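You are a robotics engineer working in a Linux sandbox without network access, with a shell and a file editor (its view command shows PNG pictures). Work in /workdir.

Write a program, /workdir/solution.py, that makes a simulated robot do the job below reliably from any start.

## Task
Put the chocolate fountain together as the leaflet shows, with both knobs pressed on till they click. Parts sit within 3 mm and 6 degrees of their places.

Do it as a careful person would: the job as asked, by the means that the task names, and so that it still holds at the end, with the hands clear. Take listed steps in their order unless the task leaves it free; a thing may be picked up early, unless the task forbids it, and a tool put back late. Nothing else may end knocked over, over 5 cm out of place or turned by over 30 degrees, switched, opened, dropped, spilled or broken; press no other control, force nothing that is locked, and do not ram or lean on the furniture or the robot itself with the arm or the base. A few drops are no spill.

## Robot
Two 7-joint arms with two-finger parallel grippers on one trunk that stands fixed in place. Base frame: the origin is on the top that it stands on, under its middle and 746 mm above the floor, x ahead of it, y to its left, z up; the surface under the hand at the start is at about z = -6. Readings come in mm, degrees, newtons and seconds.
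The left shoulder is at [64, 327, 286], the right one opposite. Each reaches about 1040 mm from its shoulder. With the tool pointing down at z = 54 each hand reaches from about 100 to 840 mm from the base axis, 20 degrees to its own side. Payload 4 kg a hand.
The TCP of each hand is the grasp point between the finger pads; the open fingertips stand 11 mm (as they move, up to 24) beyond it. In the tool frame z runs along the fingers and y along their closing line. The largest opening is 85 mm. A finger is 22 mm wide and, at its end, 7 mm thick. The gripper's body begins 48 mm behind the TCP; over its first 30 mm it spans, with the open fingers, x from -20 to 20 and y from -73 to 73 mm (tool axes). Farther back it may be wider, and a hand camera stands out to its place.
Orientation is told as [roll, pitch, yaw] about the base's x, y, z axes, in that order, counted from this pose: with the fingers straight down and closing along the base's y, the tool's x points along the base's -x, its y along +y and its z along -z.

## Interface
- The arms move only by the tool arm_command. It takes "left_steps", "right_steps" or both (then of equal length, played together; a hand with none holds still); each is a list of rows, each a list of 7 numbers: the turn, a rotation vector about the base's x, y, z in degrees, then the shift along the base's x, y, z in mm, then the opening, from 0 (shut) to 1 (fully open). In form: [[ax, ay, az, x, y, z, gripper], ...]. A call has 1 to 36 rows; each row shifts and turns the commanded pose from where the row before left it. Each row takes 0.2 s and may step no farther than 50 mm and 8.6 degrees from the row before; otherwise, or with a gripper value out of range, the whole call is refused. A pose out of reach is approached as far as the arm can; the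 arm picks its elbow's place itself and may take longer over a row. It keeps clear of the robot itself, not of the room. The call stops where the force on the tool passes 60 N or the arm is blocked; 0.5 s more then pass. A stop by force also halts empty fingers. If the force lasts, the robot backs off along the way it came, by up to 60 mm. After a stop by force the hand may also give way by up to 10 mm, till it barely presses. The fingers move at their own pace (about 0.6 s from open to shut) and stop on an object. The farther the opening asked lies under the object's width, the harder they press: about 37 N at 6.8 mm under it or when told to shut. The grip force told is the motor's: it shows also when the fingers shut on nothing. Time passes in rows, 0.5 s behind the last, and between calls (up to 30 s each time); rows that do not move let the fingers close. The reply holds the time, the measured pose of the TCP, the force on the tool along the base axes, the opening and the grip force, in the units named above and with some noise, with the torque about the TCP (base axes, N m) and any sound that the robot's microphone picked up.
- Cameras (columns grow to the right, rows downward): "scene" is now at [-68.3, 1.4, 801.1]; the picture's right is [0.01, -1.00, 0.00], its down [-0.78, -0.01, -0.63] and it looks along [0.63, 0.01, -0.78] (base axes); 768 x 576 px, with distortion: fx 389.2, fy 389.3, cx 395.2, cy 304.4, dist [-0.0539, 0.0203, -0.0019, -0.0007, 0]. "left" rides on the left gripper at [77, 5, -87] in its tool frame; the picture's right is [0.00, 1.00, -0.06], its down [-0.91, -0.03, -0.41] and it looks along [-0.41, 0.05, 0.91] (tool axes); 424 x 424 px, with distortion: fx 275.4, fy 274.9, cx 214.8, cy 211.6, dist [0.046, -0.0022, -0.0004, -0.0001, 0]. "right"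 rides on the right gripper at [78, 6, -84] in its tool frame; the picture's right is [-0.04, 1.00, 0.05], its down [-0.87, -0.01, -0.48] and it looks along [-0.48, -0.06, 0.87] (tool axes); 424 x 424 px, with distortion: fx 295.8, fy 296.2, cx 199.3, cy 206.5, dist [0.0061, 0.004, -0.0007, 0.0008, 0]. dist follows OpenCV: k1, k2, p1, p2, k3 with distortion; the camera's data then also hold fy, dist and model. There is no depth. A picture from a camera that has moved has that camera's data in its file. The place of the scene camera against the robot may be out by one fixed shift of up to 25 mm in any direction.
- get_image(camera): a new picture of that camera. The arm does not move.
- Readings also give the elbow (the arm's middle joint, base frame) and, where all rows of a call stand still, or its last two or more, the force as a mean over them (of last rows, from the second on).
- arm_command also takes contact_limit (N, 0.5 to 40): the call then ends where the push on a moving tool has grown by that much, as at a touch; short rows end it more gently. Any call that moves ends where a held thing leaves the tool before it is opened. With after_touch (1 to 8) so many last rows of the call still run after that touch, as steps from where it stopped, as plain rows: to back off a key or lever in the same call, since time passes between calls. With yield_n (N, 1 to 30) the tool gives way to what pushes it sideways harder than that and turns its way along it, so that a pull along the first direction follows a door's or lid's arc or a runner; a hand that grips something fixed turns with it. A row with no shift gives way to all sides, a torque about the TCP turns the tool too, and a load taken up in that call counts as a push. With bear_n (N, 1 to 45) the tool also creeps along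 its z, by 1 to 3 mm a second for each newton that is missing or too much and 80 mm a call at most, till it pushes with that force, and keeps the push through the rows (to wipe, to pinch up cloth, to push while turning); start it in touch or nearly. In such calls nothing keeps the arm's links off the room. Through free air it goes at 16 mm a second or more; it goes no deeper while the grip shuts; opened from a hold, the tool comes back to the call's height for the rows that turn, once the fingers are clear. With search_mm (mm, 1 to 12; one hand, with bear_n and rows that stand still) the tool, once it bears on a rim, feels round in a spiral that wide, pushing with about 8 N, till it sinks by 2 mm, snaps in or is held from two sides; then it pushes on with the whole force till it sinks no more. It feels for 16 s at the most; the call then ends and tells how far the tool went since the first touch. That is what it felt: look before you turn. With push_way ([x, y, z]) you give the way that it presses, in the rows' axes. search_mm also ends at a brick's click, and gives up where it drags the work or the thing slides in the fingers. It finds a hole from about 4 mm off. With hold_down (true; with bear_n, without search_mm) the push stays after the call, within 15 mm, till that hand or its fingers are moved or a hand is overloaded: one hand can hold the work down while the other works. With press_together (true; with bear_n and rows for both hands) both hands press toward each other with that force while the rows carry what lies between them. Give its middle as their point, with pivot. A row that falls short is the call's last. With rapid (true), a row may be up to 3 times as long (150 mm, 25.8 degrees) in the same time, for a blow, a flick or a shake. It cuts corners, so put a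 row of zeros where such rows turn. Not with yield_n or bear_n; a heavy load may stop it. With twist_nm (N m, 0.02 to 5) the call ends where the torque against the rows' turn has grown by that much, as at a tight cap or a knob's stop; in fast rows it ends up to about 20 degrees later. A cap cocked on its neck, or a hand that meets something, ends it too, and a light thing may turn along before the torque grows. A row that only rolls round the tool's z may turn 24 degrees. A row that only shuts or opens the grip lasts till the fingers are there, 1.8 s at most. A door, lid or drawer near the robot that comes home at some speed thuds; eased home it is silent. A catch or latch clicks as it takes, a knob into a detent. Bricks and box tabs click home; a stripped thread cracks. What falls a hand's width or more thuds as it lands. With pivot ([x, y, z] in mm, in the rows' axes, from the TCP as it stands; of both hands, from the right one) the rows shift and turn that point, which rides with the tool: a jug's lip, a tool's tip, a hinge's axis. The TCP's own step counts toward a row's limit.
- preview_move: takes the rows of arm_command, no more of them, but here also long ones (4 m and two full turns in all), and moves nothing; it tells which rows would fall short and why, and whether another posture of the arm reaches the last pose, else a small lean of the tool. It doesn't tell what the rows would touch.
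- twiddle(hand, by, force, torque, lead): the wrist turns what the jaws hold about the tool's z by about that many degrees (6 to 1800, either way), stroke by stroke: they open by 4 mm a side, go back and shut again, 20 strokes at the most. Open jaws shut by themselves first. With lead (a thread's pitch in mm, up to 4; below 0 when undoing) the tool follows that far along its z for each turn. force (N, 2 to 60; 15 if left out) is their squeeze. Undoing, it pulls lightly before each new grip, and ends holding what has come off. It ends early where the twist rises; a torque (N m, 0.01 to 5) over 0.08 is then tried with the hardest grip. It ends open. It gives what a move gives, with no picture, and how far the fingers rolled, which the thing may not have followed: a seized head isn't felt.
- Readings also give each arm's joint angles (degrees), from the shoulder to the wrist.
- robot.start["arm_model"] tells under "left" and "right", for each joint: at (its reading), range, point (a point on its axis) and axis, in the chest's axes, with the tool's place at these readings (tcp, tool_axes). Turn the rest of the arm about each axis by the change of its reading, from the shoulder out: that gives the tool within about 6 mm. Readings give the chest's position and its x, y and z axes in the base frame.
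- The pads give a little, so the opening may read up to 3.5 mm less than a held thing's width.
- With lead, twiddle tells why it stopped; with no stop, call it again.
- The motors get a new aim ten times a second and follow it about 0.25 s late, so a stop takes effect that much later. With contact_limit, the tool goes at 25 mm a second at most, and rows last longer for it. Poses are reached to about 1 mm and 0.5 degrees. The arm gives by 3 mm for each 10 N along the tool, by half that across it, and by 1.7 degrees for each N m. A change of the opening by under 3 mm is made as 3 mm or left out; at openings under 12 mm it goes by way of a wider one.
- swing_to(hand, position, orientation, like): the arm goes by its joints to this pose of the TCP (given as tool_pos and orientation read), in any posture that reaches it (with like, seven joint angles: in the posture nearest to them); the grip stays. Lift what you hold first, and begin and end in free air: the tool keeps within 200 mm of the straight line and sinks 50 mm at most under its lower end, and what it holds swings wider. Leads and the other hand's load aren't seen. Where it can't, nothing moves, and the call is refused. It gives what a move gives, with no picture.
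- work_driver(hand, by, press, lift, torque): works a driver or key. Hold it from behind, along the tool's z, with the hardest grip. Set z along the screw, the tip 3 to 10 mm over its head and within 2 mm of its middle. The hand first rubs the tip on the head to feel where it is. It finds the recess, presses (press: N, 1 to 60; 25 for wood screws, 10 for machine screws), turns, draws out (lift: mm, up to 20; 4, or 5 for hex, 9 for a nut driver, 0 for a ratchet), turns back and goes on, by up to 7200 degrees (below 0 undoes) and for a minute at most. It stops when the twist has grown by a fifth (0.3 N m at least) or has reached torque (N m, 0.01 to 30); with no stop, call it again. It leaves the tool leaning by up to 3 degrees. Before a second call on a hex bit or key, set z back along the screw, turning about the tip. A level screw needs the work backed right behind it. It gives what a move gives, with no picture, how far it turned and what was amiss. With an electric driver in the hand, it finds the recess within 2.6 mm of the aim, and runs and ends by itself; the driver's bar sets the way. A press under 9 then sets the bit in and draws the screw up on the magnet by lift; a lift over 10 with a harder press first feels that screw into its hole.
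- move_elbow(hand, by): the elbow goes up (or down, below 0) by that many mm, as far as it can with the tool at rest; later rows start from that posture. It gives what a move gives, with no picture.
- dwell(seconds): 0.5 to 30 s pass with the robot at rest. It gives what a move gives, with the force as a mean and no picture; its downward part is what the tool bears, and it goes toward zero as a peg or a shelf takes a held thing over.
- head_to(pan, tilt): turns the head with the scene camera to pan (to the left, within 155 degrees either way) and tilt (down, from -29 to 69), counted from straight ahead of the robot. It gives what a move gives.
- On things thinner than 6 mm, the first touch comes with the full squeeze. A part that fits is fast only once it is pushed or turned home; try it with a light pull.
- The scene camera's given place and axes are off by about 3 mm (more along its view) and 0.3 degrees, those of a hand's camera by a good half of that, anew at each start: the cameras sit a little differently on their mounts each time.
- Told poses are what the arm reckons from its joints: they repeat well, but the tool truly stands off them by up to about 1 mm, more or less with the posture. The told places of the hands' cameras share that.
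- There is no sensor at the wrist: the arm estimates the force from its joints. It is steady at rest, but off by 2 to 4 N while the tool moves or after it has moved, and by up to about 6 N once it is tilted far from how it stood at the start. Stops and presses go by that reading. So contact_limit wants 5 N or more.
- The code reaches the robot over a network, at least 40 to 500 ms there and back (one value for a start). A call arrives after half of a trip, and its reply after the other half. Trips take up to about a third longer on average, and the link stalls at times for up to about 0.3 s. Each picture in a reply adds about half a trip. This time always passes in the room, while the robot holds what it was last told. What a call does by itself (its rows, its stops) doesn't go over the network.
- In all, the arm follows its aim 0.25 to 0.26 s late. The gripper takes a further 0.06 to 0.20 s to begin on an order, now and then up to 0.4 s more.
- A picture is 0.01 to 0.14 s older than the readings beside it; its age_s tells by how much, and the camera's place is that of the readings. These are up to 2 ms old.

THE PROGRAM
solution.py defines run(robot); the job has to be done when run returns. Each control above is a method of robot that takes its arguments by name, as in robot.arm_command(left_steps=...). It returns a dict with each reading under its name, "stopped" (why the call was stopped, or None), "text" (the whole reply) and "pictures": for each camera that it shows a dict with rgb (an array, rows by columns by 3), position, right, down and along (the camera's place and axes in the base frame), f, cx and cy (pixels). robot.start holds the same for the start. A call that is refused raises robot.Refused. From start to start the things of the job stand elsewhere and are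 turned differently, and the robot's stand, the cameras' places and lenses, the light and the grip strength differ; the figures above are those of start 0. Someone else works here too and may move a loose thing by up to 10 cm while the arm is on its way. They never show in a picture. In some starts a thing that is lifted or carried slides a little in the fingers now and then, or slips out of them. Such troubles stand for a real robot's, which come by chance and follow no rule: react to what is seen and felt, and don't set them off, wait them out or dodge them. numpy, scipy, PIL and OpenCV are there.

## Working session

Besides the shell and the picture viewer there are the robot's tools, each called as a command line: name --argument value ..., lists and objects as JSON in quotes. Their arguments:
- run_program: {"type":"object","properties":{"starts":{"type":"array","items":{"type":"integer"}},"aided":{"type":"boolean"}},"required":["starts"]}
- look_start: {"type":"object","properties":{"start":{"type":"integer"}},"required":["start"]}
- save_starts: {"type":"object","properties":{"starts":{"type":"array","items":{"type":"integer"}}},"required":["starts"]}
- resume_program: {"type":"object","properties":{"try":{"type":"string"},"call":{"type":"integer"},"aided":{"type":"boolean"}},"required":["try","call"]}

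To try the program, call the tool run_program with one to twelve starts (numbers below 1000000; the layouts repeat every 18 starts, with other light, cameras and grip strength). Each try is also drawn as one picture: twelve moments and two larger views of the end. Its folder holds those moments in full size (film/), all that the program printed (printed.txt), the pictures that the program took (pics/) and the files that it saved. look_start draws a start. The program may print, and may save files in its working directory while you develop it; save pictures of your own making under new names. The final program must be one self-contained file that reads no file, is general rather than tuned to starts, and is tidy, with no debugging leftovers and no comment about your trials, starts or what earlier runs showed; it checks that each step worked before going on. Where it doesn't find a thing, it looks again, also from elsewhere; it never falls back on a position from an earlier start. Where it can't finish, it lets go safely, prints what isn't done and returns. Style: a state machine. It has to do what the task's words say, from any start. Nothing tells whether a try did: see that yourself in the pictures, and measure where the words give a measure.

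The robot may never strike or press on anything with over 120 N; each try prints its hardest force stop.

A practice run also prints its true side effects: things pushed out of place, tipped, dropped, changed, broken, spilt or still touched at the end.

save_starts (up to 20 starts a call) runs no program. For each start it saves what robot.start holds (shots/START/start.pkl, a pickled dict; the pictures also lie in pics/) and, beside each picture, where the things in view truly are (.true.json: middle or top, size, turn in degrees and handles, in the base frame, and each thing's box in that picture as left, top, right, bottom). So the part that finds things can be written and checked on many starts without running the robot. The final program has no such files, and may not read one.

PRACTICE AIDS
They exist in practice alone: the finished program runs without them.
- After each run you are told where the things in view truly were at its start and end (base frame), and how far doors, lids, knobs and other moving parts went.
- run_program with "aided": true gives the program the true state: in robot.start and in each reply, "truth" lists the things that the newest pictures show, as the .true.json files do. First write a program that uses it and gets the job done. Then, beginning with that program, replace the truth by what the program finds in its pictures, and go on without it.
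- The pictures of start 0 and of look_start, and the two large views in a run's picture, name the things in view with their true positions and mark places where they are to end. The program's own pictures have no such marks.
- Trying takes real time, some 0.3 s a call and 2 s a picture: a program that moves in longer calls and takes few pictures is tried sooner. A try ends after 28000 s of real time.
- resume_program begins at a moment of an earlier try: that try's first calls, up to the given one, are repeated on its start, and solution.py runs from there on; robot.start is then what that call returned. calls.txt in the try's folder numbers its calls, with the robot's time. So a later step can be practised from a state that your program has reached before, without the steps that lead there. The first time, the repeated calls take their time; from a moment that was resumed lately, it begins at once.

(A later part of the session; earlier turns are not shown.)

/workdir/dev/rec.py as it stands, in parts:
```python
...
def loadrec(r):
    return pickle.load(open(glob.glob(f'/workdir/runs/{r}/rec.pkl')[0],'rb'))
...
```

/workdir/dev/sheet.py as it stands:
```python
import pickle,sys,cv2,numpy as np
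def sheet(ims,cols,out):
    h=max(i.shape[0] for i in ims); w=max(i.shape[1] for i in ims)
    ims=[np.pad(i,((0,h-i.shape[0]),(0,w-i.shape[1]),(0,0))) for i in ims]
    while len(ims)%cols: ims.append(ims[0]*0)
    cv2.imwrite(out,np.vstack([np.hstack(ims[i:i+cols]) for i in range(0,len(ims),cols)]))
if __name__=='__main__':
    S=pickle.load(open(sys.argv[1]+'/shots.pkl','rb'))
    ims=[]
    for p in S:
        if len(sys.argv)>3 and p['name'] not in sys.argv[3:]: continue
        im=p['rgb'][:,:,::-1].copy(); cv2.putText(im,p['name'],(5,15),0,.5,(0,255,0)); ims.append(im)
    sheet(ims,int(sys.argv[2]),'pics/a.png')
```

```bash
cd /workdir && ls runs && for d in runs/011_*; do echo "=== $d"; cut -c1-420 $d/log.txt | grep -v '^  File\|^    \|Traceback\|survey'; done; cat dev/rec.py
```

```text
002_start1
004_start0
005_start18
006_start18
007_start0
007_start14
008_start1
008_start2
008_start3
008_start4
008_start5
008_start6
008_start7
008_start8
009_start10
009_start11
009_start12
009_start13
009_start15
009_start16
009_start17
009_start9
010_start4
010_start9
011_start0
011_start1
011_start10
011_start11
011_start14
011_start2
011_start3
011_start6
011_start7
011_start9
=== runs/011_start0
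[0] variant [2.5 6. ]
[44] == plan seal ring left tilt 20 az 120 20 cost 0.42 0.35 cpu 0.43 clock 113.00
[46] reach 0.72 [ 1.05 -0.09  0.01] 0.00
[51] grasp 44.84 42.80 0.1
[57] align [-0.44  0.28 -0.45] [-0.78  0.56 -0.28] 1.24 [0.09 0.88] [0.13 0.89]
[58] lower 19.60 True [-0.12 -0.48 19.77] [-1.2 -2.7 -1.3]
[59] lower 11.60 True [ 0.28 -0.58 11.97] [-0.5 -2.8 -0.6]
[60] lower 2.50 True [0.28 0.32 2.47] [-1.7 -1.7 -0.8]
[61] lower -4 True [-0.02 -0.18 -2.23] [ 0.7 -1.9  1.9]
[66] release seal ring [ 0.4  -0.3  -1.77] [-0.19 -0.03 -1.49] 0.29 [0.21 0.57]
[66] == plan heat knob right tilt 0 az -10 10 cost 0.52 0.22 cpu 0.94 clock 182.20
[71] reach 0.65 [0.08 0.48 0.01] 0.00
[76] grasp 25.54 26.40 31.7
[82] align [-0.01  0.16 -0.52] [ 0.53 -0.12  0.86] 0.99 [0.51 0.74] [0.54 0.72]
[83] lower 13.70 True [ 0.24 -0.38 13.47] [1.3 0.2 0.3]
[84] lower 5.70 True [0.54 0.02 5.47] [1.3 0.9 0.5]
[85] lower 2.50 True [0.04 0.22 2.27] [ 1.7  1.  -0.2]
[86]    * arm_command stopped in row 9 (right hand): the force on the tool changed by as much as was asked; the commanded pose now lies on the row's line, as far along as the tool got {}
[86] lower -4 False [0.24 0.62 1.17] [1.  0.6 0.6]
[88] press 12 [0.54 0.72 0.87] [-0.3 -1.  11.1] ht_joint angles: [49.0, 54.7, -0.2, 61.8, 1.1, 63.9, -39.7]
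right_elbow: [289.0, -74.1, 528.8]
right joints allow a turn about the tool's z of: [160.0, -240.0]
chest position: [-0.1, 0.0, 285.8]
chest axes: [[1.0, 0.0, 0.0002], [0.0, 1.0, 0.0001], [-0.0002, -0.0001, 1.0]]
head pan, tilt: [0.0, 51.9]
[89] press 22 [0.54 0.62 0.57] [-3.5 -4.6 21.6] ht_joint angles: [49.1, 54.7, -0.2, 61.9, 1.2, 63.8, -39.7]
right_elbow: [289.0, -74.1, 528.8]
right joints allow a turn about the tool's z of: [160.0, -240.0]
chest position: [-0.2, 0.0, 285.8]
chest axes: [[1.0, 0.0, 0.0003], [0.0, 1.0, 0.0001], [-0.0003, -0.0001, 1.0]]
head pan, tilt: [0.0, 51.9]
[90] press 33 [ 2.54  0.52 -8.53] [-5.5 -8.7 34. ] les: [48.6, 55.3, -0.4, 62.3, 0.9, 62.5, -39.3]
right_elbow: [292.9, -74.0, 525.0]
right joints allow a turn about the tool's z of: [160.0, -240.0]
chest position: [-0.2, 0.0, 285.8]
chest axes: [[1.0, 0.0, 0.0005], [0.0, 1.0, 0.0002], [-0.0005, -0.0002, 1.0]]
head pan, tilt: [0.0, 51.9]
heard: snap
[91] press 45 [ 3.34  0.92 -8.43] [ -3.6 -14.   45.3] oint angles: [48.7, 55.4, -0.3, 62.2, 1.1, 62.4, -39.3]
right_elbow: [291.9, -73.0, 525.0]
right joints allow a turn about the tool's z of: [160.0, -240.0]
chest position: [-0.3, 0.0, 285.8]
chest axes: [[1.0, 0.0, 0.0008], [0.0, 1.0, 0.0], [-0.0008, 0.0, 1.0]]
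head pan, tilt: [0.0, 51.9]
heard: pop
[95] release heat knob [0.35 0.41 1.7 ] [0.9  0.67 0.57] 1.69 [0.63 1.  ]
=== runs/011_start1
[0] variant [4.5 7. ]
[51] == plan seal ring left tilt 0 az 130 90 cost 0.14 0.24 cpu 0.26 clock 117.80
[53] reach 0.75 [ 0.85  0.37 -0.01] 0.00
[58] grasp 44.65 40.90 0.6
[63] align [-0.4  -0.69 -0.6 ] [ 0.31  0.26 -1.02] 0.57 [0.18 0.8 ] [0.25 0.8 ]
[64] lower 19.50 True [ 0.42 -0.43 19.65] [-0.6 -0.5  1.1]
[65] lower 11.50 True [ 0.12  0.37 11.45] [-1.8  0.4  1.8]
[66] lower 2.50 True [ 0.42 -0.03  2.25] [-1.  -0.1  1.9]
[67]    * arm_command stopped in row 9 (left hand): the force on the tool changed by as much as was asked; the commanded pose now lies on the row's line, as far along as the tool got {}
[67] SETBACK in lower the part has left the left hand
<run_path>.Setback: the part has left the left hand

=== runs/011_start10
[0] variant [10  8]
[46] == plan seal ring left tilt 0 az -20 -50 cost 0.15 0.23 cpu 0.35 clock 116.90
[48] reach 0.77 [-0.46  0.23 -0.01] 0.00
[53] grasp 44.08 31.70 1.6
[55] SETBACK in grasp the part has left the left hand
<run_path>.Setback: the part has left the left hand

=== runs/011_start11
[0] variant [4.5 7. ]
[44] == plan seal ring right tilt 0 az 0 -70 cost 0.32 0.24 cpu 0.35 clock 108.50
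[48] reach 0.74 [-0.   -0.11  1.31] 1.48
[53] grasp 43.60 39.70 0.4
[59] align [-0.44  0.49 -0.73] [-0.13  0.03 -0.85] 0.27 [0.16 0.8 ] [0.17 0.8 ]
[60] lower 19.20 True [ 0.1  -0.47 19.18] [0.8 0.5 1. ]
[61] lower 11.20 True [-0.1  -0.67 11.48] [ 1.5 -0.1  0.6]
[62] lower 2.50 True [ 0.3  -0.27  2.18] [ 1.7  0.5 -0.7]
[63] lower -4 True [ 0.5  -0.27 -0.52] [-0.8 -0.3  4.7]
[68] release seal ring [ 0.98 -0.68  0.21] [ 0.37  1.16 -0.94] 1.71 [0.89 0.49]
[68] == plan heat knob left tilt 0 az 30 0 cost 0.17 0.23 cpu 0.48 clock 175.40
[71] reach 0.68 [ 0.97 -1.14 -0.13] 0.00
[76] grasp 24.83 25.10 48.9
[81] align [-0.19  1.31 -0.26] [ 0.12 -0.71 -0.02] 0.32 [0.5  0.68] [0.61 0.68]
[82] lower 13.50 True [ 0.18  0.28 13.75] [ 0.2  0.  -1.6]
[83] lower 5.50 True [0.48 0.38 5.05] [ 1.2 -0.4 -1.7]
[84] lower 2.50 True [0.18 0.08 2.75] [ 1.7  0.6 -1.1]
[85]    * arm_command stopped in row 8 (left hand): the force on the tool changed by as much as was asked; the commanded pose now lies on the row's line, as far along as the tool got {}
[85] lower -4 False [ 0.18 -0.32  0.65] [0.7 0.3 0.8]
[87] press 12 [ 0.58 -0.52  0.45] [-2.3  2.5 12.8]  0.0
right_joint angles: [-14.3, -1.6, 4.1, 93.7, -0.3, 77.9, 3.4]
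right_elbow: [47.8, -332.0, 706.0]
left joints allow a turn about the tool's z of: [240.0, -180.0]
chest position: [-0.1, -0.0, 285.8]
chest axes: [[1.0, 0.0, 0.0002], [0.0, 1.0, 0.0], [-0.0002, 0.0, 1.0]]
head pan, tilt: [0.0, 51.9]
[88] press 22 [ 0.68 -0.02  0.35] [-5.8  4.6 22.8]  0.0
right_joint angles: [-14.3, -1.6, 4.1, 93.7, -0.3, 77.9, 3.4]
right_elbow: [47.8, -332.0, 706.0]
left joints allow a turn about the tool's z of: [240.0, -180.0]
chest position: [-0.1, -0.0, 285.8]
chest axes: [[1.0, 0.0, 0.0004], [0.0, 1.0, 0.0], [-0.0004, 0.0, 1.0]]
head pan, tilt: [0.0, 51.9]
[89] press 33 [ 2.38  0.08 -7.15] [-7.6  7.1 32.2] gles: [-14.3, -1.6, 4.1, 93.7, -0.3, 77.9, 3.4]
right_elbow: [47.8, -332.0, 706.0]
left joints allow a turn about the tool's z of: [240.0, -180.0]
chest position: [-0.1, -0.0, 285.8]
chest axes: [[1.0, 0.0, 0.0006], [0.0, 1.0, 0.0001], [-0.0006, -0.0001, 1.0]]
head pan, tilt: [0.0, 51.9]
heard: snap
[90] press 45 [ 2.48  0.08 -7.25] [-9.6  9.2 43.1] ght_joint angles: [-14.3, -1.6, 4.1, 93.7, -0.3, 77.9, 3.4]
right_elbow: [47.8, -332.0, 706.0]
left joints allow a turn about the tool's z of: [240.0, -180.0]
chest position: [-0.2, -0.0, 285.8]
chest axes: [[1.0, 0.0, 0.0008], [0.0, 1.0, 0.0001], [-0.0008, -0.0001, 1.0]]
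head pan, tilt: [0.0, 51.9]
[94] release heat knob [ 0.26 -1.67  0.92] [ 1.44 -0.07  2.79] 1.17 [0.73 1.  ]
=== runs/011_start14
[0] variant [7 8]
[48] == plan seal ring right tilt 30 az 28 120 cost 0.73 0.40 cpu 0.21 clock 123.90
[51] reach 0.68 [ 0.28 -1.34  0.09] 5.18
[56] grasp 44.11 37.20 0.0
[58] SETBACK in grasp the part has left the right hand
<run_path>.Setback: the part has left the right hand

=== runs/011_start2
[0] variant [10  8]
[51] == plan seal ring left tilt 0 az 10 -30 cost 0.13 0.23 cpu 0.27 clock 140.20
[53] reach 0.69 [-1.06  0.82 -0.02] 0.00
[58] grasp 45.64 34.70 2.0
[60] SETBACK in grasp the part has left the left hand
<run_path>.Setback: the part has left the left hand

=== runs/011_start3
[0] variant [7 8]
[55] == plan seal ring left tilt 0 az -50 270 cost 0.17 0.24 cpu 0.69 clock 130.90
[57] reach 0.76 [-0.27  1.31  0.07] 0.00
[62] grasp 43.89 35.60 0.5
[64] SETBACK in grasp the part has left the left hand
<run_path>.Setback: the part has left the left hand

=== runs/011_start6
[0] variant [7 1]
[48] == plan seal ring left tilt 0 az -60 -80 cost 0.13 0.23 cpu 0.32 clock 142.60
[50] reach 0.73 [-1.8  -2.29  0.03] 0.00
[55] grasp 42.69 35.50 0.7
[57] SETBACK in grasp the part has left the left hand
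<run_path>.Setback: the part has left the left hand

=== runs/011_start7
[0] variant [4.5 7. ]
[51] == plan seal ring left tilt 0 az 20 -20 cost 0.13 0.24 cpu 0.27 clock 132.90
[53] reach 0.69 [-0.63 -0.18 -0.07] 0.00
[58] grasp 44.99 40.30 1.2
[63] align [ 0.2   0.32 -0.64] [ 0.36  0.24 -0.46] 4.15 [0.46 0.79] [0.64 0.8 ]
[64] lower 19.60 True [-0.25  0.42 19.15] [ 0.4 -0.6 -2.2]
[65] lower 11.60 True [ 0.25  0.12 11.75] [ 0.1 -1.1 -1.8]
[66] lower 2.50 True [0.05 0.32 2.35] [ 1.5 -0.5 -1.5]
[67] lower -4 True [ 0.55 -0.68 -1.05] [ 1.3 -0.1  2.5]
[72] release seal ring [ 0.39 -1.07 -0.41] [-0.25  0.93 -1.39] 3.97 [0.78 0.51]
[72] == plan heat knob left tilt 0 az 0 -30 cost 0.14 0.26 cpu 0.82 clock 194.50
[75] reach 0.70 [-0.53  0.09 -0.07] 0.00
[80] grasp 25.63 26.30 34.7
[86] align [ 0.19 -0.1  -0.34] [ 0.22 -0.14 -0.18] 0.53 [0.48 0.71] [0.53 0.71]
[87] lower 13.80 True [ 0.32 -0.4  13.67] [ 0.4 -1.4 -1.7]
[88] lower 5.80 True [ 0.22 -0.4   5.87] [ 0.1 -1.2 -1.1]
[89] lower 2.50 True [ 0.12 -0.3   2.87] [ 0.9 -1.  -1.3]
[90]    * arm_command stopped in row 9 (left hand): the force on the tool changed by as much as was asked; the commanded pose now lies on the row's line, as far along as the tool got {}
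[90] lower -4 False [ 0.42 -0.2   0.37] [ 0.5 -0.7 -0.9]
[92] press 12 [ 0.62 -0.2   0.07] [-3.8  1.2 11.9] ht_joint angles: [-20.5, -1.3, -1.6, 93.4, -0.9, 78.0, 4.3]
right_elbow: [48.8, -332.0, 706.2]
left joints allow a turn about the tool's z of: [220.0, -230.0]
chest position: [-0.0, -0.1, 285.8]
chest axes: [[1.0, 0.0, 0.0002], [0.0, 1.0, 0.0001], [-0.0002, -0.0001, 1.0]]
head pan, tilt: [0.0, 52.0]
[93] press 22 [ 0.22  0.   -1.33] [-6.7  2.5 21.5] les: [-20.5, -1.3, -1.6, 93.4, -0.9, 78.0, 4.3]
right_elbow: [48.8, -332.0, 706.2]
left joints allow a turn about the tool's z of: [220.0, -230.0]
chest position: [-0.0, -0.1, 285.8]
chest axes: [[1.0, 0.0, 0.0004], [0.0, 1.0, 0.0001], [-0.0004, -0.0001, 1.0]]
head pan, tilt: [0.0, 52.0]
heard: snap
[94] press 33 [ 2.22 -0.8  -8.13] [-7.6  3.3 33. ] ht_joint angles: [-20.5, -1.3, -1.6, 93.4, -0.9, 78.0, 4.3]
right_elbow: [48.8, -332.0, 706.2]
left joints allow a turn about the tool's z of: [220.0, -230.0]
chest position: [-0.0, -0.1, 285.8]
chest axes: [[1.0, 0.0, 0.0006], [0.0, 1.0, 0.0001], [-0.0006, -0.0001, 1.0]]
head pan, tilt: [0.0, 52.0]
[95] press 45 [ 2.22 -0.8  -8.23] [-11.4   4.9  44.3] ht_joint angles: [-20.5, -1.3, -1.6, 93.4, -0.9, 78.0, 4.3]
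right_elbow: [48.8, -332.0, 706.2]
left joints allow a turn about the tool's z of: [220.0, -230.0]
chest position: [-0.1, -0.1, 285.8]
chest axes: [[1.0, 0.0, 0.0008], [0.0, 1.0, 0.0002], [-0.0008, -0.0002, 1.0]]
head pan, tilt: [0.0, 52.0]
[99] release heat knob [ 0.2  -0.07  0.72] [ 0.72 -0.67  1.85] 1.47 [0.68 1.  ]
=== runs/011_start9
[0] variant [4.5 1. ]
[42] == plan seal ring left tilt 0 az 140 100 cost 0.13 0.24 cpu 0.27 clock 111.40
[44] reach 0.72 [ 0.45 -0.71 -0.02] 0.00
[49] grasp 45.29 41.60 0.6
[55] align [-0.   -0.18 -0.68] [ 0.29  0.07 -1.1 ] 0.32 [0.18 0.8 ] [0.22 0.8 ]
[56] lower 19.80 True [ 0.11  0.08 19.55] [-0.8  0.5 -0.3]
[57] lower 11.80 True [-0.29  0.08 11.55] [-1.8  1.2  0.6]
[58] lower 2.50 True [-0.29  0.28  2.65] [-1.6  1.   2.1]
[59] lower -4 True [ 0.41 -0.72 -2.15] [-1.1 -0.2  3.1]
[64] release seal ring [ 0.36 -0.48 -1.47] [ 1.17 -1.64 -2.51] 2.68 [0.83 0.46]
[64] == plan heat knob left tilt 0 az -70 270 cost 0.15 0.26 cpu 0.49 clock 176.70
[67] reach 0.68 [-0.45 -0.45 -0.02] 0.00
[72] grasp 25.79 26.40 36.4
[77] align [ 0.58  0.11 -0.49] [-0.17 -0.57  0.27] 0.89 [0.56 0.72] [0.6  0.72]
[78] lower 13.80 True [-0.08  0.23 13.92] [-1.9  1.   0.8]
[79] lower 5.80 True [-0.08 -0.17  6.32] [-0.2  0.1  0.6]
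[80] lower 2.50 True [-0.08 -0.07  2.32] [-0.4  0.7 -0.7]
[81]    * arm_command stopped in row 7 (left hand): the force on the tool changed by as much as was asked; the commanded pose now lies on the row's line, as far along as the tool got {}
[81] lower -4 False [ 0.12 -0.37  0.82] [-1.6 -0.1  2. ]
[83] press 12 [ 0.42 -0.67  0.52] [-4.7  0.1 12.6] ight_joint angles: [-16.7, -1.3, 2.0, 93.4, -0.7, 78.1, 3.8]
right_elbow: [49.0, -331.9, 706.0]
left joints allow a turn about the tool's z of: [160.0, -300.0]
chest position: [0.0, -0.1, 285.7]
chest axes: [[1.0, 0.0, 0.0002], [0.0, 1.0, 0.0001], [-0.0002, -0.0001, 1.0]]
head pan, tilt: [0.0, 52.0]
[84] press 22 [ 0.22 -0.57 -0.58] [-8.2  1.8 22.3] gles: [-16.7, -1.3, 2.0, 93.4, -0.7, 78.1, 3.8]
right_elbow: [49.0, -331.9, 706.0]
left joints allow a turn about the tool's z of: [160.0, -300.0]
chest position: [-0.1, -0.1, 285.7]
chest axes: [[1.0, 0.0, 0.0004], [0.0, 1.0, 0.0001], [-0.0004, -0.0001, 1.0]]
head pan, tilt: [0.0, 52.0]
heard: snap
[85] press 33 [ 0.32 -1.17 -7.38] [-10.5   0.3  32.9] ght_joint angles: [-16.7, -1.3, 2.0, 93.4, -0.7, 78.1, 3.8]
right_elbow: [49.0, -331.9, 706.0]
left joints allow a turn about the tool's z of: [160.0, -300.0]
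chest position: [-0.1, -0.1, 285.7]
chest axes: [[1.0, 0.0, 0.0005], [0.0, 1.0, 0.0002], [-0.0005, -0.0002, 1.0]]
head pan, tilt: [0.0, 52.0]
[86] press 45 [ 0.42 -1.17 -7.38] [-14.2   1.9  44.6] ght_joint angles: [-16.7, -1.3, 2.0, 93.4, -0.7, 78.1, 3.8]
right_elbow: [49.0, -331.9, 706.0]
left joints allow a turn about the tool's z of: [160.0, -300.0]
chest position: [-0.2, -0.1, 285.7]
chest axes: [[1.0, 0.0, 0.0007], [0.0, 1.0, 0.0002], [-0.0007, -0.0002, 1.0]]
head pan, tilt: [0.0, 52.0]
[90] release heat knob [-0.4  -0.56  1.3 ] [-0.24 -1.33  1.33] 1.69 [0.7 1. ]
import pickle,sys,glob,cv2,numpy as np
sys.path.insert(0,'/workdir/dev')
from sheet import sheet
def loadrec(r):
    return pickle.load(open(glob.glob(f'/workdir/runs/{r}/rec.pkl')[0],'rb'))
if __name__=='__main__':
    start,R=loadrec(sys.argv[1]); mode=sys.argv[2]
    if mode=='pics':
        a,b=map(int,sys.argv[3].split('-')) if '-' in sys.argv[3] else (0,9999); only=None if '-' in sys.argv[3] else list(map(int,sys.argv[3].split(',')))
        ims=[]
        for i,(k,_,r) in enumerate(R,1):
            if k=='get_image' and a<=i<=b and (not only or i in only):
                for n,p in r['pictures'].items():
                    im=cv2.imdecode(p['rgb'],1)[:,:,::-1].copy()
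                    if n=='scene': im=im[76:500,172:596].copy()
                    if len(sys.argv)>5: im=cv2.resize(im,None,fx=float(sys.argv[5]),fy=float(sys.argv[5]))
                    cv2.putText(im,f'{i}{n[0]}',(5,15),0,.5,(0,255,0)); ims.append(im)
        sheet(ims,int(sys.argv[4]),'/workdir/pics/a.png')
    if mode=='calls':
        a,b=map(int,sys.argv[3].split('-'))
        for i,(k,g,r) in enumerate(R,1):
            if a<=i<=b:
                h=g.get('hand') or g.get('camera') or ('left' if 'left_steps' in g else 'right')
                gg={q:(f'{len(v)}x sum',np.round(np.sum(v,0)[:6],1).tolist(),round(v[-1][6]*85,1)) if 'steps' in q else np.round(v,1).tolist() if isinstance(v,list) else v for q,v in g.items()}
                print(i,k,gg,'->',r if isinstance(r,str) else (r.get('clock'),r.get(h+'_tool_pos'),r.get(h+'_contact_force'),r.get(h+'_gripper_width'),r.get(h+'_finger_force'),(r['stopped'] or '')[:60],{q:v for q,v in r.items() if q not in start and q not in('stopped','truth') and 'mean' not in q}))
    if mode=='truth':
        last={}
        for i,(k,g,r) in enumerate(R,1):
            for t in (r.get('truth') or []) if isinstance(r,dict) else []:
                key=(t['name'],tuple(t['centre']),t.get('tilt'))
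                if key not in last and i>int(sys.argv[3]) and (len(sys.argv)<5 or sys.argv[4] in t['name']): print(i,t['name'],t['centre'],t.get('tilt'),t.get('foot_top_z',t.get('top_z')),{x:t[x] for x in t if x not in ('name','centre','size','yaw','tilt','foot_top_z','box','top_z','corners')} or '')
                last[key]=1
```

```bash
cd /workdir && python3 dev/rec.py 011_start7 calls 88-99; python3 dev/rec.py 011_start7 truth 80 heat; echo; python3 dev/rec.py 011_start0 truth 80 heat; echo; python3 dev/rec.py 011_start9 truth 78 heat; ls runs/011_start7; python3 - <<'E'
import sys; sys.path.insert(0,'/workdir/dev')
from rec import *
s,R=loadrec('011_start7')
print(R[92][2].keys()); print({k:v for k,v in R[92][2].items() if k not in('truth','text')})
print(R[92][2]['truth'])
E
```

```text
88 arm_command {'left_steps': ('8x sum', [-0.0, 0.0, 0.0, 0.0, 0.0, -8.0], 16.6), 'contact_limit': 6} -> (217.3, [508.4, 136.6, 87.3], [0.1, -1.2, -1.1], 26.3, 34.6, '', {"left joints allow a turn about the tool's z of": [220.0, -230.0]})
89 arm_command {'left_steps': ('2x sum', [-0.0, -0.0, -0.0, 0.0, 0.0, -3.3], 16.6), 'contact_limit': 6} -> (218.3, [508.3, 136.7, 84.3], [0.9, -1.0, -1.3], 26.3, 34.7, '', {"left joints allow a turn about the tool's z of": [220.0, -230.0]})
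90 arm_command {'left_steps': ('9x sum', [0.0, 0.0, -0.0, 0.0, 0.0, -6.5], 16.6), 'contact_limit': 6} -> (220.8, [508.6, 136.8, 81.8], [0.5, -0.7, -0.9], 26.3, 34.8, 'stopped in row 9 (left hand): the force on the tool changed ', {"left joints allow a turn about the tool's z of": [220.0, -230.0], 'stopped in row 9 (left hand)': "the force on the tool changed by as much as was asked; the commanded pose now lies on the row's line, as far along as the tool got"})
91 get_image {'camera': 'left'} -> (None, None, None, None, None, '', {'taken': ''})
92 arm_command {'left_steps': ('8x sum', [0.0, 0.0, 0.0, 0.0, 0.0, 0.0], 16.6), 'bear_n': 12} -> (223.3, [508.8, 136.8, 81.5], [-3.8, 1.2, 11.9], 26.3, 34.9, '', {"left joints allow a turn about the tool's z of": [220.0, -230.0]})
93 arm_command {'left_steps': ('8x sum', [0.0, 0.0, 0.0, 0.0, 0.0, 0.0], 16.6), 'bear_n': 22} -> (225.5, [508.4, 137.0, 80.1], [-6.7, 2.5, 21.5], 25.9, 34.5, '', {"left joints allow a turn about the tool's z of": [220.0, -230.0], 'heard': 'snap'})
94 arm_command {'left_steps': ('8x sum', [0.0, 0.0, 0.0, 0.0, 0.0, 0.0], 16.6), 'bear_n': 33} -> (227.8, [510.4, 136.2, 73.3], [-7.6, 3.3, 33.0], 25.9, 34.5, '', {"left joints allow a turn about the tool's z of": [220.0, -230.0]})
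95 arm_command {'left_steps': ('8x sum', [0.0, 0.0, 0.0, 0.0, 0.0, 0.0], 16.6), 'bear_n': 45} -> (230.0, [510.4, 136.2, 73.2], [-11.4, 4.9, 44.3], 25.9, 34.9, '', {"left joints allow a turn about the tool's z of": [220.0, -230.0]})
96 arm_command {'left_steps': ('2x sum', [0.0, 0.0, 0.0, 0.0, 0.0, 0.0], 43.6)} -> (232.3, [509.9, 135.9, 73.5], [0.1, 0.3, 0.6], 43.9, 1.1, '', {"left joints allow a turn about the tool's z of": [220.0, -230.0]})
97 arm_command {'left_steps': ('8x sum', [-0.0, 0.0, -0.0, 0.5, -0.2, 70.0], 43.6)} -> (234.6, [508.4, 137.0, 119.3], [0.7, -0.8, -1.7], 43.9, 0.1, '', {"left joints allow a turn about the tool's z of": [220.0, -230.0]})
98 arm_command {'left_steps': ('2x sum', [0.0, 0.0, 0.0, 0.0, 0.0, 0.0], 85.0)} -> (236.0, [508.6, 137.3, 118.8], [0.2, -1.4, -1.3], 85.3, 0.0, '', {"left joints allow a turn about the tool's z of": [220.0, -230.0]})
99 get_image {'camera': 'left'} -> (None, None, None, None, None, '', {'taken': ''})
82 heat knob [592.0, 354.0, 64.0] 0 [55.0, 73.0] 
83 heat knob [592.0, 353.0, 90.0] 0 [81.0, 98.0] 
84 heat knob [508.0, 137.0, 138.0] 0 [129.0, 147.0] 
85 heat knob [508.0, 137.0, 83.0] 0 [74.0, 92.0] 
87 heat knob [508.0, 137.0, 73.0] 1 [65.0, 82.0] 
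88 heat knob [508.0, 137.0, 65.0] 1 [56.0, 74.0] 
89 heat knob [508.0, 137.0, 63.0] 1 [54.0, 72.0] 
90 heat knob [508.0, 137.0, 60.0] 0 [51.0, 69.0] 
92 heat knob [509.0, 137.0, 60.0] 0 [51.0, 69.0] 
93 heat knob [508.0, 137.0, 59.0] 0 [50.0, 68.0] 

81 heat knob [470.0, 137.0, 79.0] 0 [70.0, 88.0] 
83 heat knob [470.0, 137.0, 69.0] 1 [60.0, 78.0] 
84 heat knob [470.0, 137.0, 61.0] 1 [52.0, 70.0] 
85 heat knob [470.0, 137.0, 58.0] 1 [49.0, 67.0] 
86 heat knob [470.0, 138.0, 57.0] 1 [48.0, 66.0] 
89 heat knob [470.0, 138.0, 56.0] 0 [48.0, 65.0] 
91 heat knob [470.0, 138.0, 56.0] 1 [47.0, 65.0] 
92 heat knob [470.0, 138.0, 55.0] 0 [46.0, 64.0] 

79 heat knob [511.0, 146.0, 67.0] 1 [58.0, 76.0] 
80 heat knob [510.0, 146.0, 63.0] 1 [54.0, 72.0] 
81 heat knob [511.0, 146.0, 62.0] 1 [52.0, 71.0] 
83 heat knob [511.0, 145.0, 61.0] 1 [52.0, 70.0] 
84 heat knob [511.0, 145.0, 60.0] 0 [51.0, 69.0] 
87 heat knob [510.0, 145.0, 60.0] 0 [51.0, 69.0] 
calls.txt
film
film.png
log.txt
pics
printed.txt
rec.pkl
solution.py
dict_keys(['stopped', 'text', 'clock', 'left_tool_pos', 'left_orientation', 'left_contact_force', 'left_mean force', 'left_moment', 'left_gripper_width', 'left_finger_force', 'left_joint angles', 'left_elbow', 'right_tool_pos', 'right_orientation', 'right_contact_force', 'right_mean force', 'right_moment', 'right_gripper_width', 'right_finger_force', 'right_joint angles', 'right_elbow', "left joints allow a turn about the tool's z of", 'chest position', 'chest axes', 'head pan, tilt', 'heard', 'truth', 'pictures'])
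{'stopped': None, 'clock': 225.5, 'left_tool_pos': [508.4, 137.0, 80.1], 'left_orientation': [-0.2, -0.3, 150.1], 'left_contact_force': [-6.7, 2.5, 21.5], 'left_mean force': [-6.53, 2.45, 20.35], 'left_moment': [0.18, -0.05, -0.12], 'left_gripper_width': 25.9, 'left_finger_force': 34.5, 'left_joint angles': [23.0, 39.4, -0.3, 95.4, 0.6, 45.5, 6.2], 'left_elbow': [307.9, 231.0, 610.9], 'right_tool_pos': [400.1, -440.1, 390.1], 'right_orientation': [-0.2, 9.9, 165.2], 'right_contact_force': [0.0, -0.6, 0.8], 'right_mean force': [0.08, -0.51, 0.6], 'right_moment': [0.1, 0.12, 0.08], 'right_gripper_width': 85.3, 'right_finger_force': 0.0, 'right_joint angles': [-20.5, -1.3, -1.6, 93.4, -0.9, 78.0, 4.3], 'right_elbow': [48.8, -332.0, 706.2], "left joints allow a turn about the tool's z of": [220.0, -230.0], 'chest position': [-0.0, -0.1, 285.8], 'chest axes': [[1.0, 0.0, 0.0004], [0.0, 1.0, 0.0001], [-0.0004, -0.0001, 1.0]], 'head pan, tilt': [0.0, 52.0], 'heard': 'snap', 'pictures': {}}
[{'name': 'seal ring', 'centre': [526.0, -1.0, 72.0], 'corners': [[541.0, 14.0, 75.0], [510.0, 12.0, 69.0], [514.0, -19.0, 75.0], [540.0, -17.0, 75.0]], 'top_z': 75.0}, {'name': 'auger', 'centre': [487.0, 217.0, 88.0], 'size': [21.0, 21.0, 155.0], 'yaw': 29.0, 'tilt': 0, 'foot_top_z': [10.0, 165.0]}, {'name': 'tower tube', 'centre': [689.0, 59.0, 41.0], 'size': [40.0, 40.0, 61.0], 'yaw': 1.0, 'tilt': 0, 'foot_top_z': [10.0, 71.0]}, {'name': 'large fountain tier', 'centre': [455.0, -215.0, 29.0], 'size': [133.0, 133.0, 37.0], 'yaw': -93.0, 'tilt': 0, 'foot_top_z': [10.0, 47.0]}, {'name': 'tower tube', 'centre': [592.0, 213.0, 41.0], 'size': [40.0, 40.0, 61.0], 'yaw': -35.0, 'tilt': 0, 'foot_top_z': [10.0, 71.0]}, {'name': 'medium fountain tier', 'centre': [658.0, -324.0, 29.0], 'size': [106.0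, 106.0, 37.0], 'yaw': 1.0, 'tilt': 0, 'foot_top_z': [10.0, 47.0]}, {'name': 'tower tube', 'centre': [536.0, 375.0, 41.0], 'size': [40.0, 40.0, 61.0], 'yaw': 130.0, 'tilt': 0, 'foot_top_z': [10.0, 71.0]}, {'name': 'small fountain tier', 'centre': [664.0, -149.0, 29.0], 'size': [78.0, 78.0, 37.0], 'yaw': -169.0, 'tilt': 0, 'foot_top_z': [10.0, 47.0]}, {'name': 'fountain crown', 'centre': [563.0, -355.0, 23.0], 'size': [53.0, 53.0, 26.0], 'yaw': 5.0, 'tilt': 0, 'foot_top_z': [10.0, 37.0]}, {'name': 'heat knob', 'centre': [508.0, 137.0, 59.0], 'size': [26.0, 26.0, 18.0], 'yaw': -42.0, 'tilt': 0, 'foot_top_z': [50.0, 68.0]}, {'name': 'motor knob', 'centre': [433.0, 377.0, 19.0], 'size': [26.0, 26.0, 18.0], 'yaw': -111.0, 'tilt': 0, 'foot_top_z': [10.0, 28.0]}, {'name': 'chocolate fountain base', 'centre': [529.0, 35.0, 55.0], 'size': [275.0, 197.0, 90.0], 'yaw': 85.0, 'tilt': 0, 'foot_top_z': [10.0, 100.0]}, {'name': 'fountain work board', 'centre': [547.0, 6.0, 11.0], 'size': [822.0, 294.0, 29.0], 'yaw': 85.0, 'tilt': 0, 'foot_top_z': [-3.0, 26.0]}, {'name': 'chocolate fountain leaflet', 'centre': [259.0, 88.0, 134.0], 'size': [434.0, 199.0, 274.0], 'yaw': 87.0, 'tilt': 0, 'foot_top_z': [-3.0, 271.0]}]
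```

```bash
cd /workdir && python3 - <<'E'
import sys,glob; sys.path.insert(0,'/workdir/dev')
from rec import *
for d in sorted(glob.glob('runs/01*')):
    try: s,R=loadrec(d[5:])
    except Exception as e: continue
    print(d,[(i,r['heard']) for i,(k,a,r) in enumerate(R,1) if isinstance(r,dict) and 'heard' in r], [t['foot_top_z'] for t in s.get('truth',[]) if 'base' in t['name']])
s,R=loadrec('011_start0')
for i in range(85,95):
    r=R[i][2]; print(i+1,[ (t['centre'],t['foot_top_z'],t['yaw'],t['tilt']) for t in r.get('truth',[]) if 'heat' in t['name']],r.get('right_tool_pos'),r.get('right_gripper_width'),r.get('right_finger_force'),r.get('heard'))
E
cat runs/011_start0/printed.txt | head; python3 dev/rec.py 011_start7 pics 52-99 5
```

```text
runs/010_start4 [] [[9.0, 100.0]]
runs/010_start9 [] [[12.0, 102.0]]
runs/011_start0 [(90, 'snap'), (91, 'pop'), (92, 'snap')] [[7.0, 97.0]]
runs/011_start1 [] [[5.0, 94.0]]
runs/011_start10 [] [[9.0, 98.0]]
runs/011_start11 [(89, 'snap'), (91, 'pop')] [[12.0, 99.0]]
runs/011_start14 [] [[5.0, 93.0]]
runs/011_start2 [] [[6.0, 97.0]]
runs/011_start3 [] [[8.0, 96.0]]
runs/011_start6 [] [[10.0, 96.0]]
runs/011_start7 [(93, 'snap')] [[10.0, 100.0]]
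runs/011_start9 [(84, 'snap')] [[12.0, 102.0]]
86 [([470.0, 138.0, 57.0], [48.0, 66.0], 100.0, 1)] [469.8, 138.2, 79.7] 26.4 31.3 None
87 [([470.0, 138.0, 57.0], [48.0, 66.0], 100.0, 1)] None None None None
88 [([470.0, 138.0, 57.0], [48.0, 66.0], 100.0, 1)] [470.1, 138.3, 79.4] 26.4 31.2 None
89 [([470.0, 138.0, 56.0], [48.0, 65.0], 100.0, 0)] [470.1, 138.2, 79.1] 26.4 31.9 None
90 [([470.0, 138.0, 56.0], [47.0, 64.0], 101.0, 0)] [472.1, 138.1, 70.0] 26.4 32.0 snap
91 [([470.0, 138.0, 56.0], [47.0, 65.0], 103.0, 1)] [472.9, 138.5, 70.1] 26.0 31.8 pop
92 [([470.0, 138.0, 55.0], [46.0, 64.0], 105.0, 0)] [471.8, 140.3, 71.5] 42.8 0.0 snap
93 [([470.0, 138.0, 55.0], [46.0, 64.0], 105.0, 0)] [469.8, 138.8, 110.4] 43.2 0.1 None
94 [([470.0, 138.0, 55.0], [46.0, 64.0], 105.0, 0)] [469.8, 138.6, 109.9] 85.2 0.0 None
95 [([470.0, 138.0, 55.0], [46.0, 64.0], 105.0, 0)] None None None None
```

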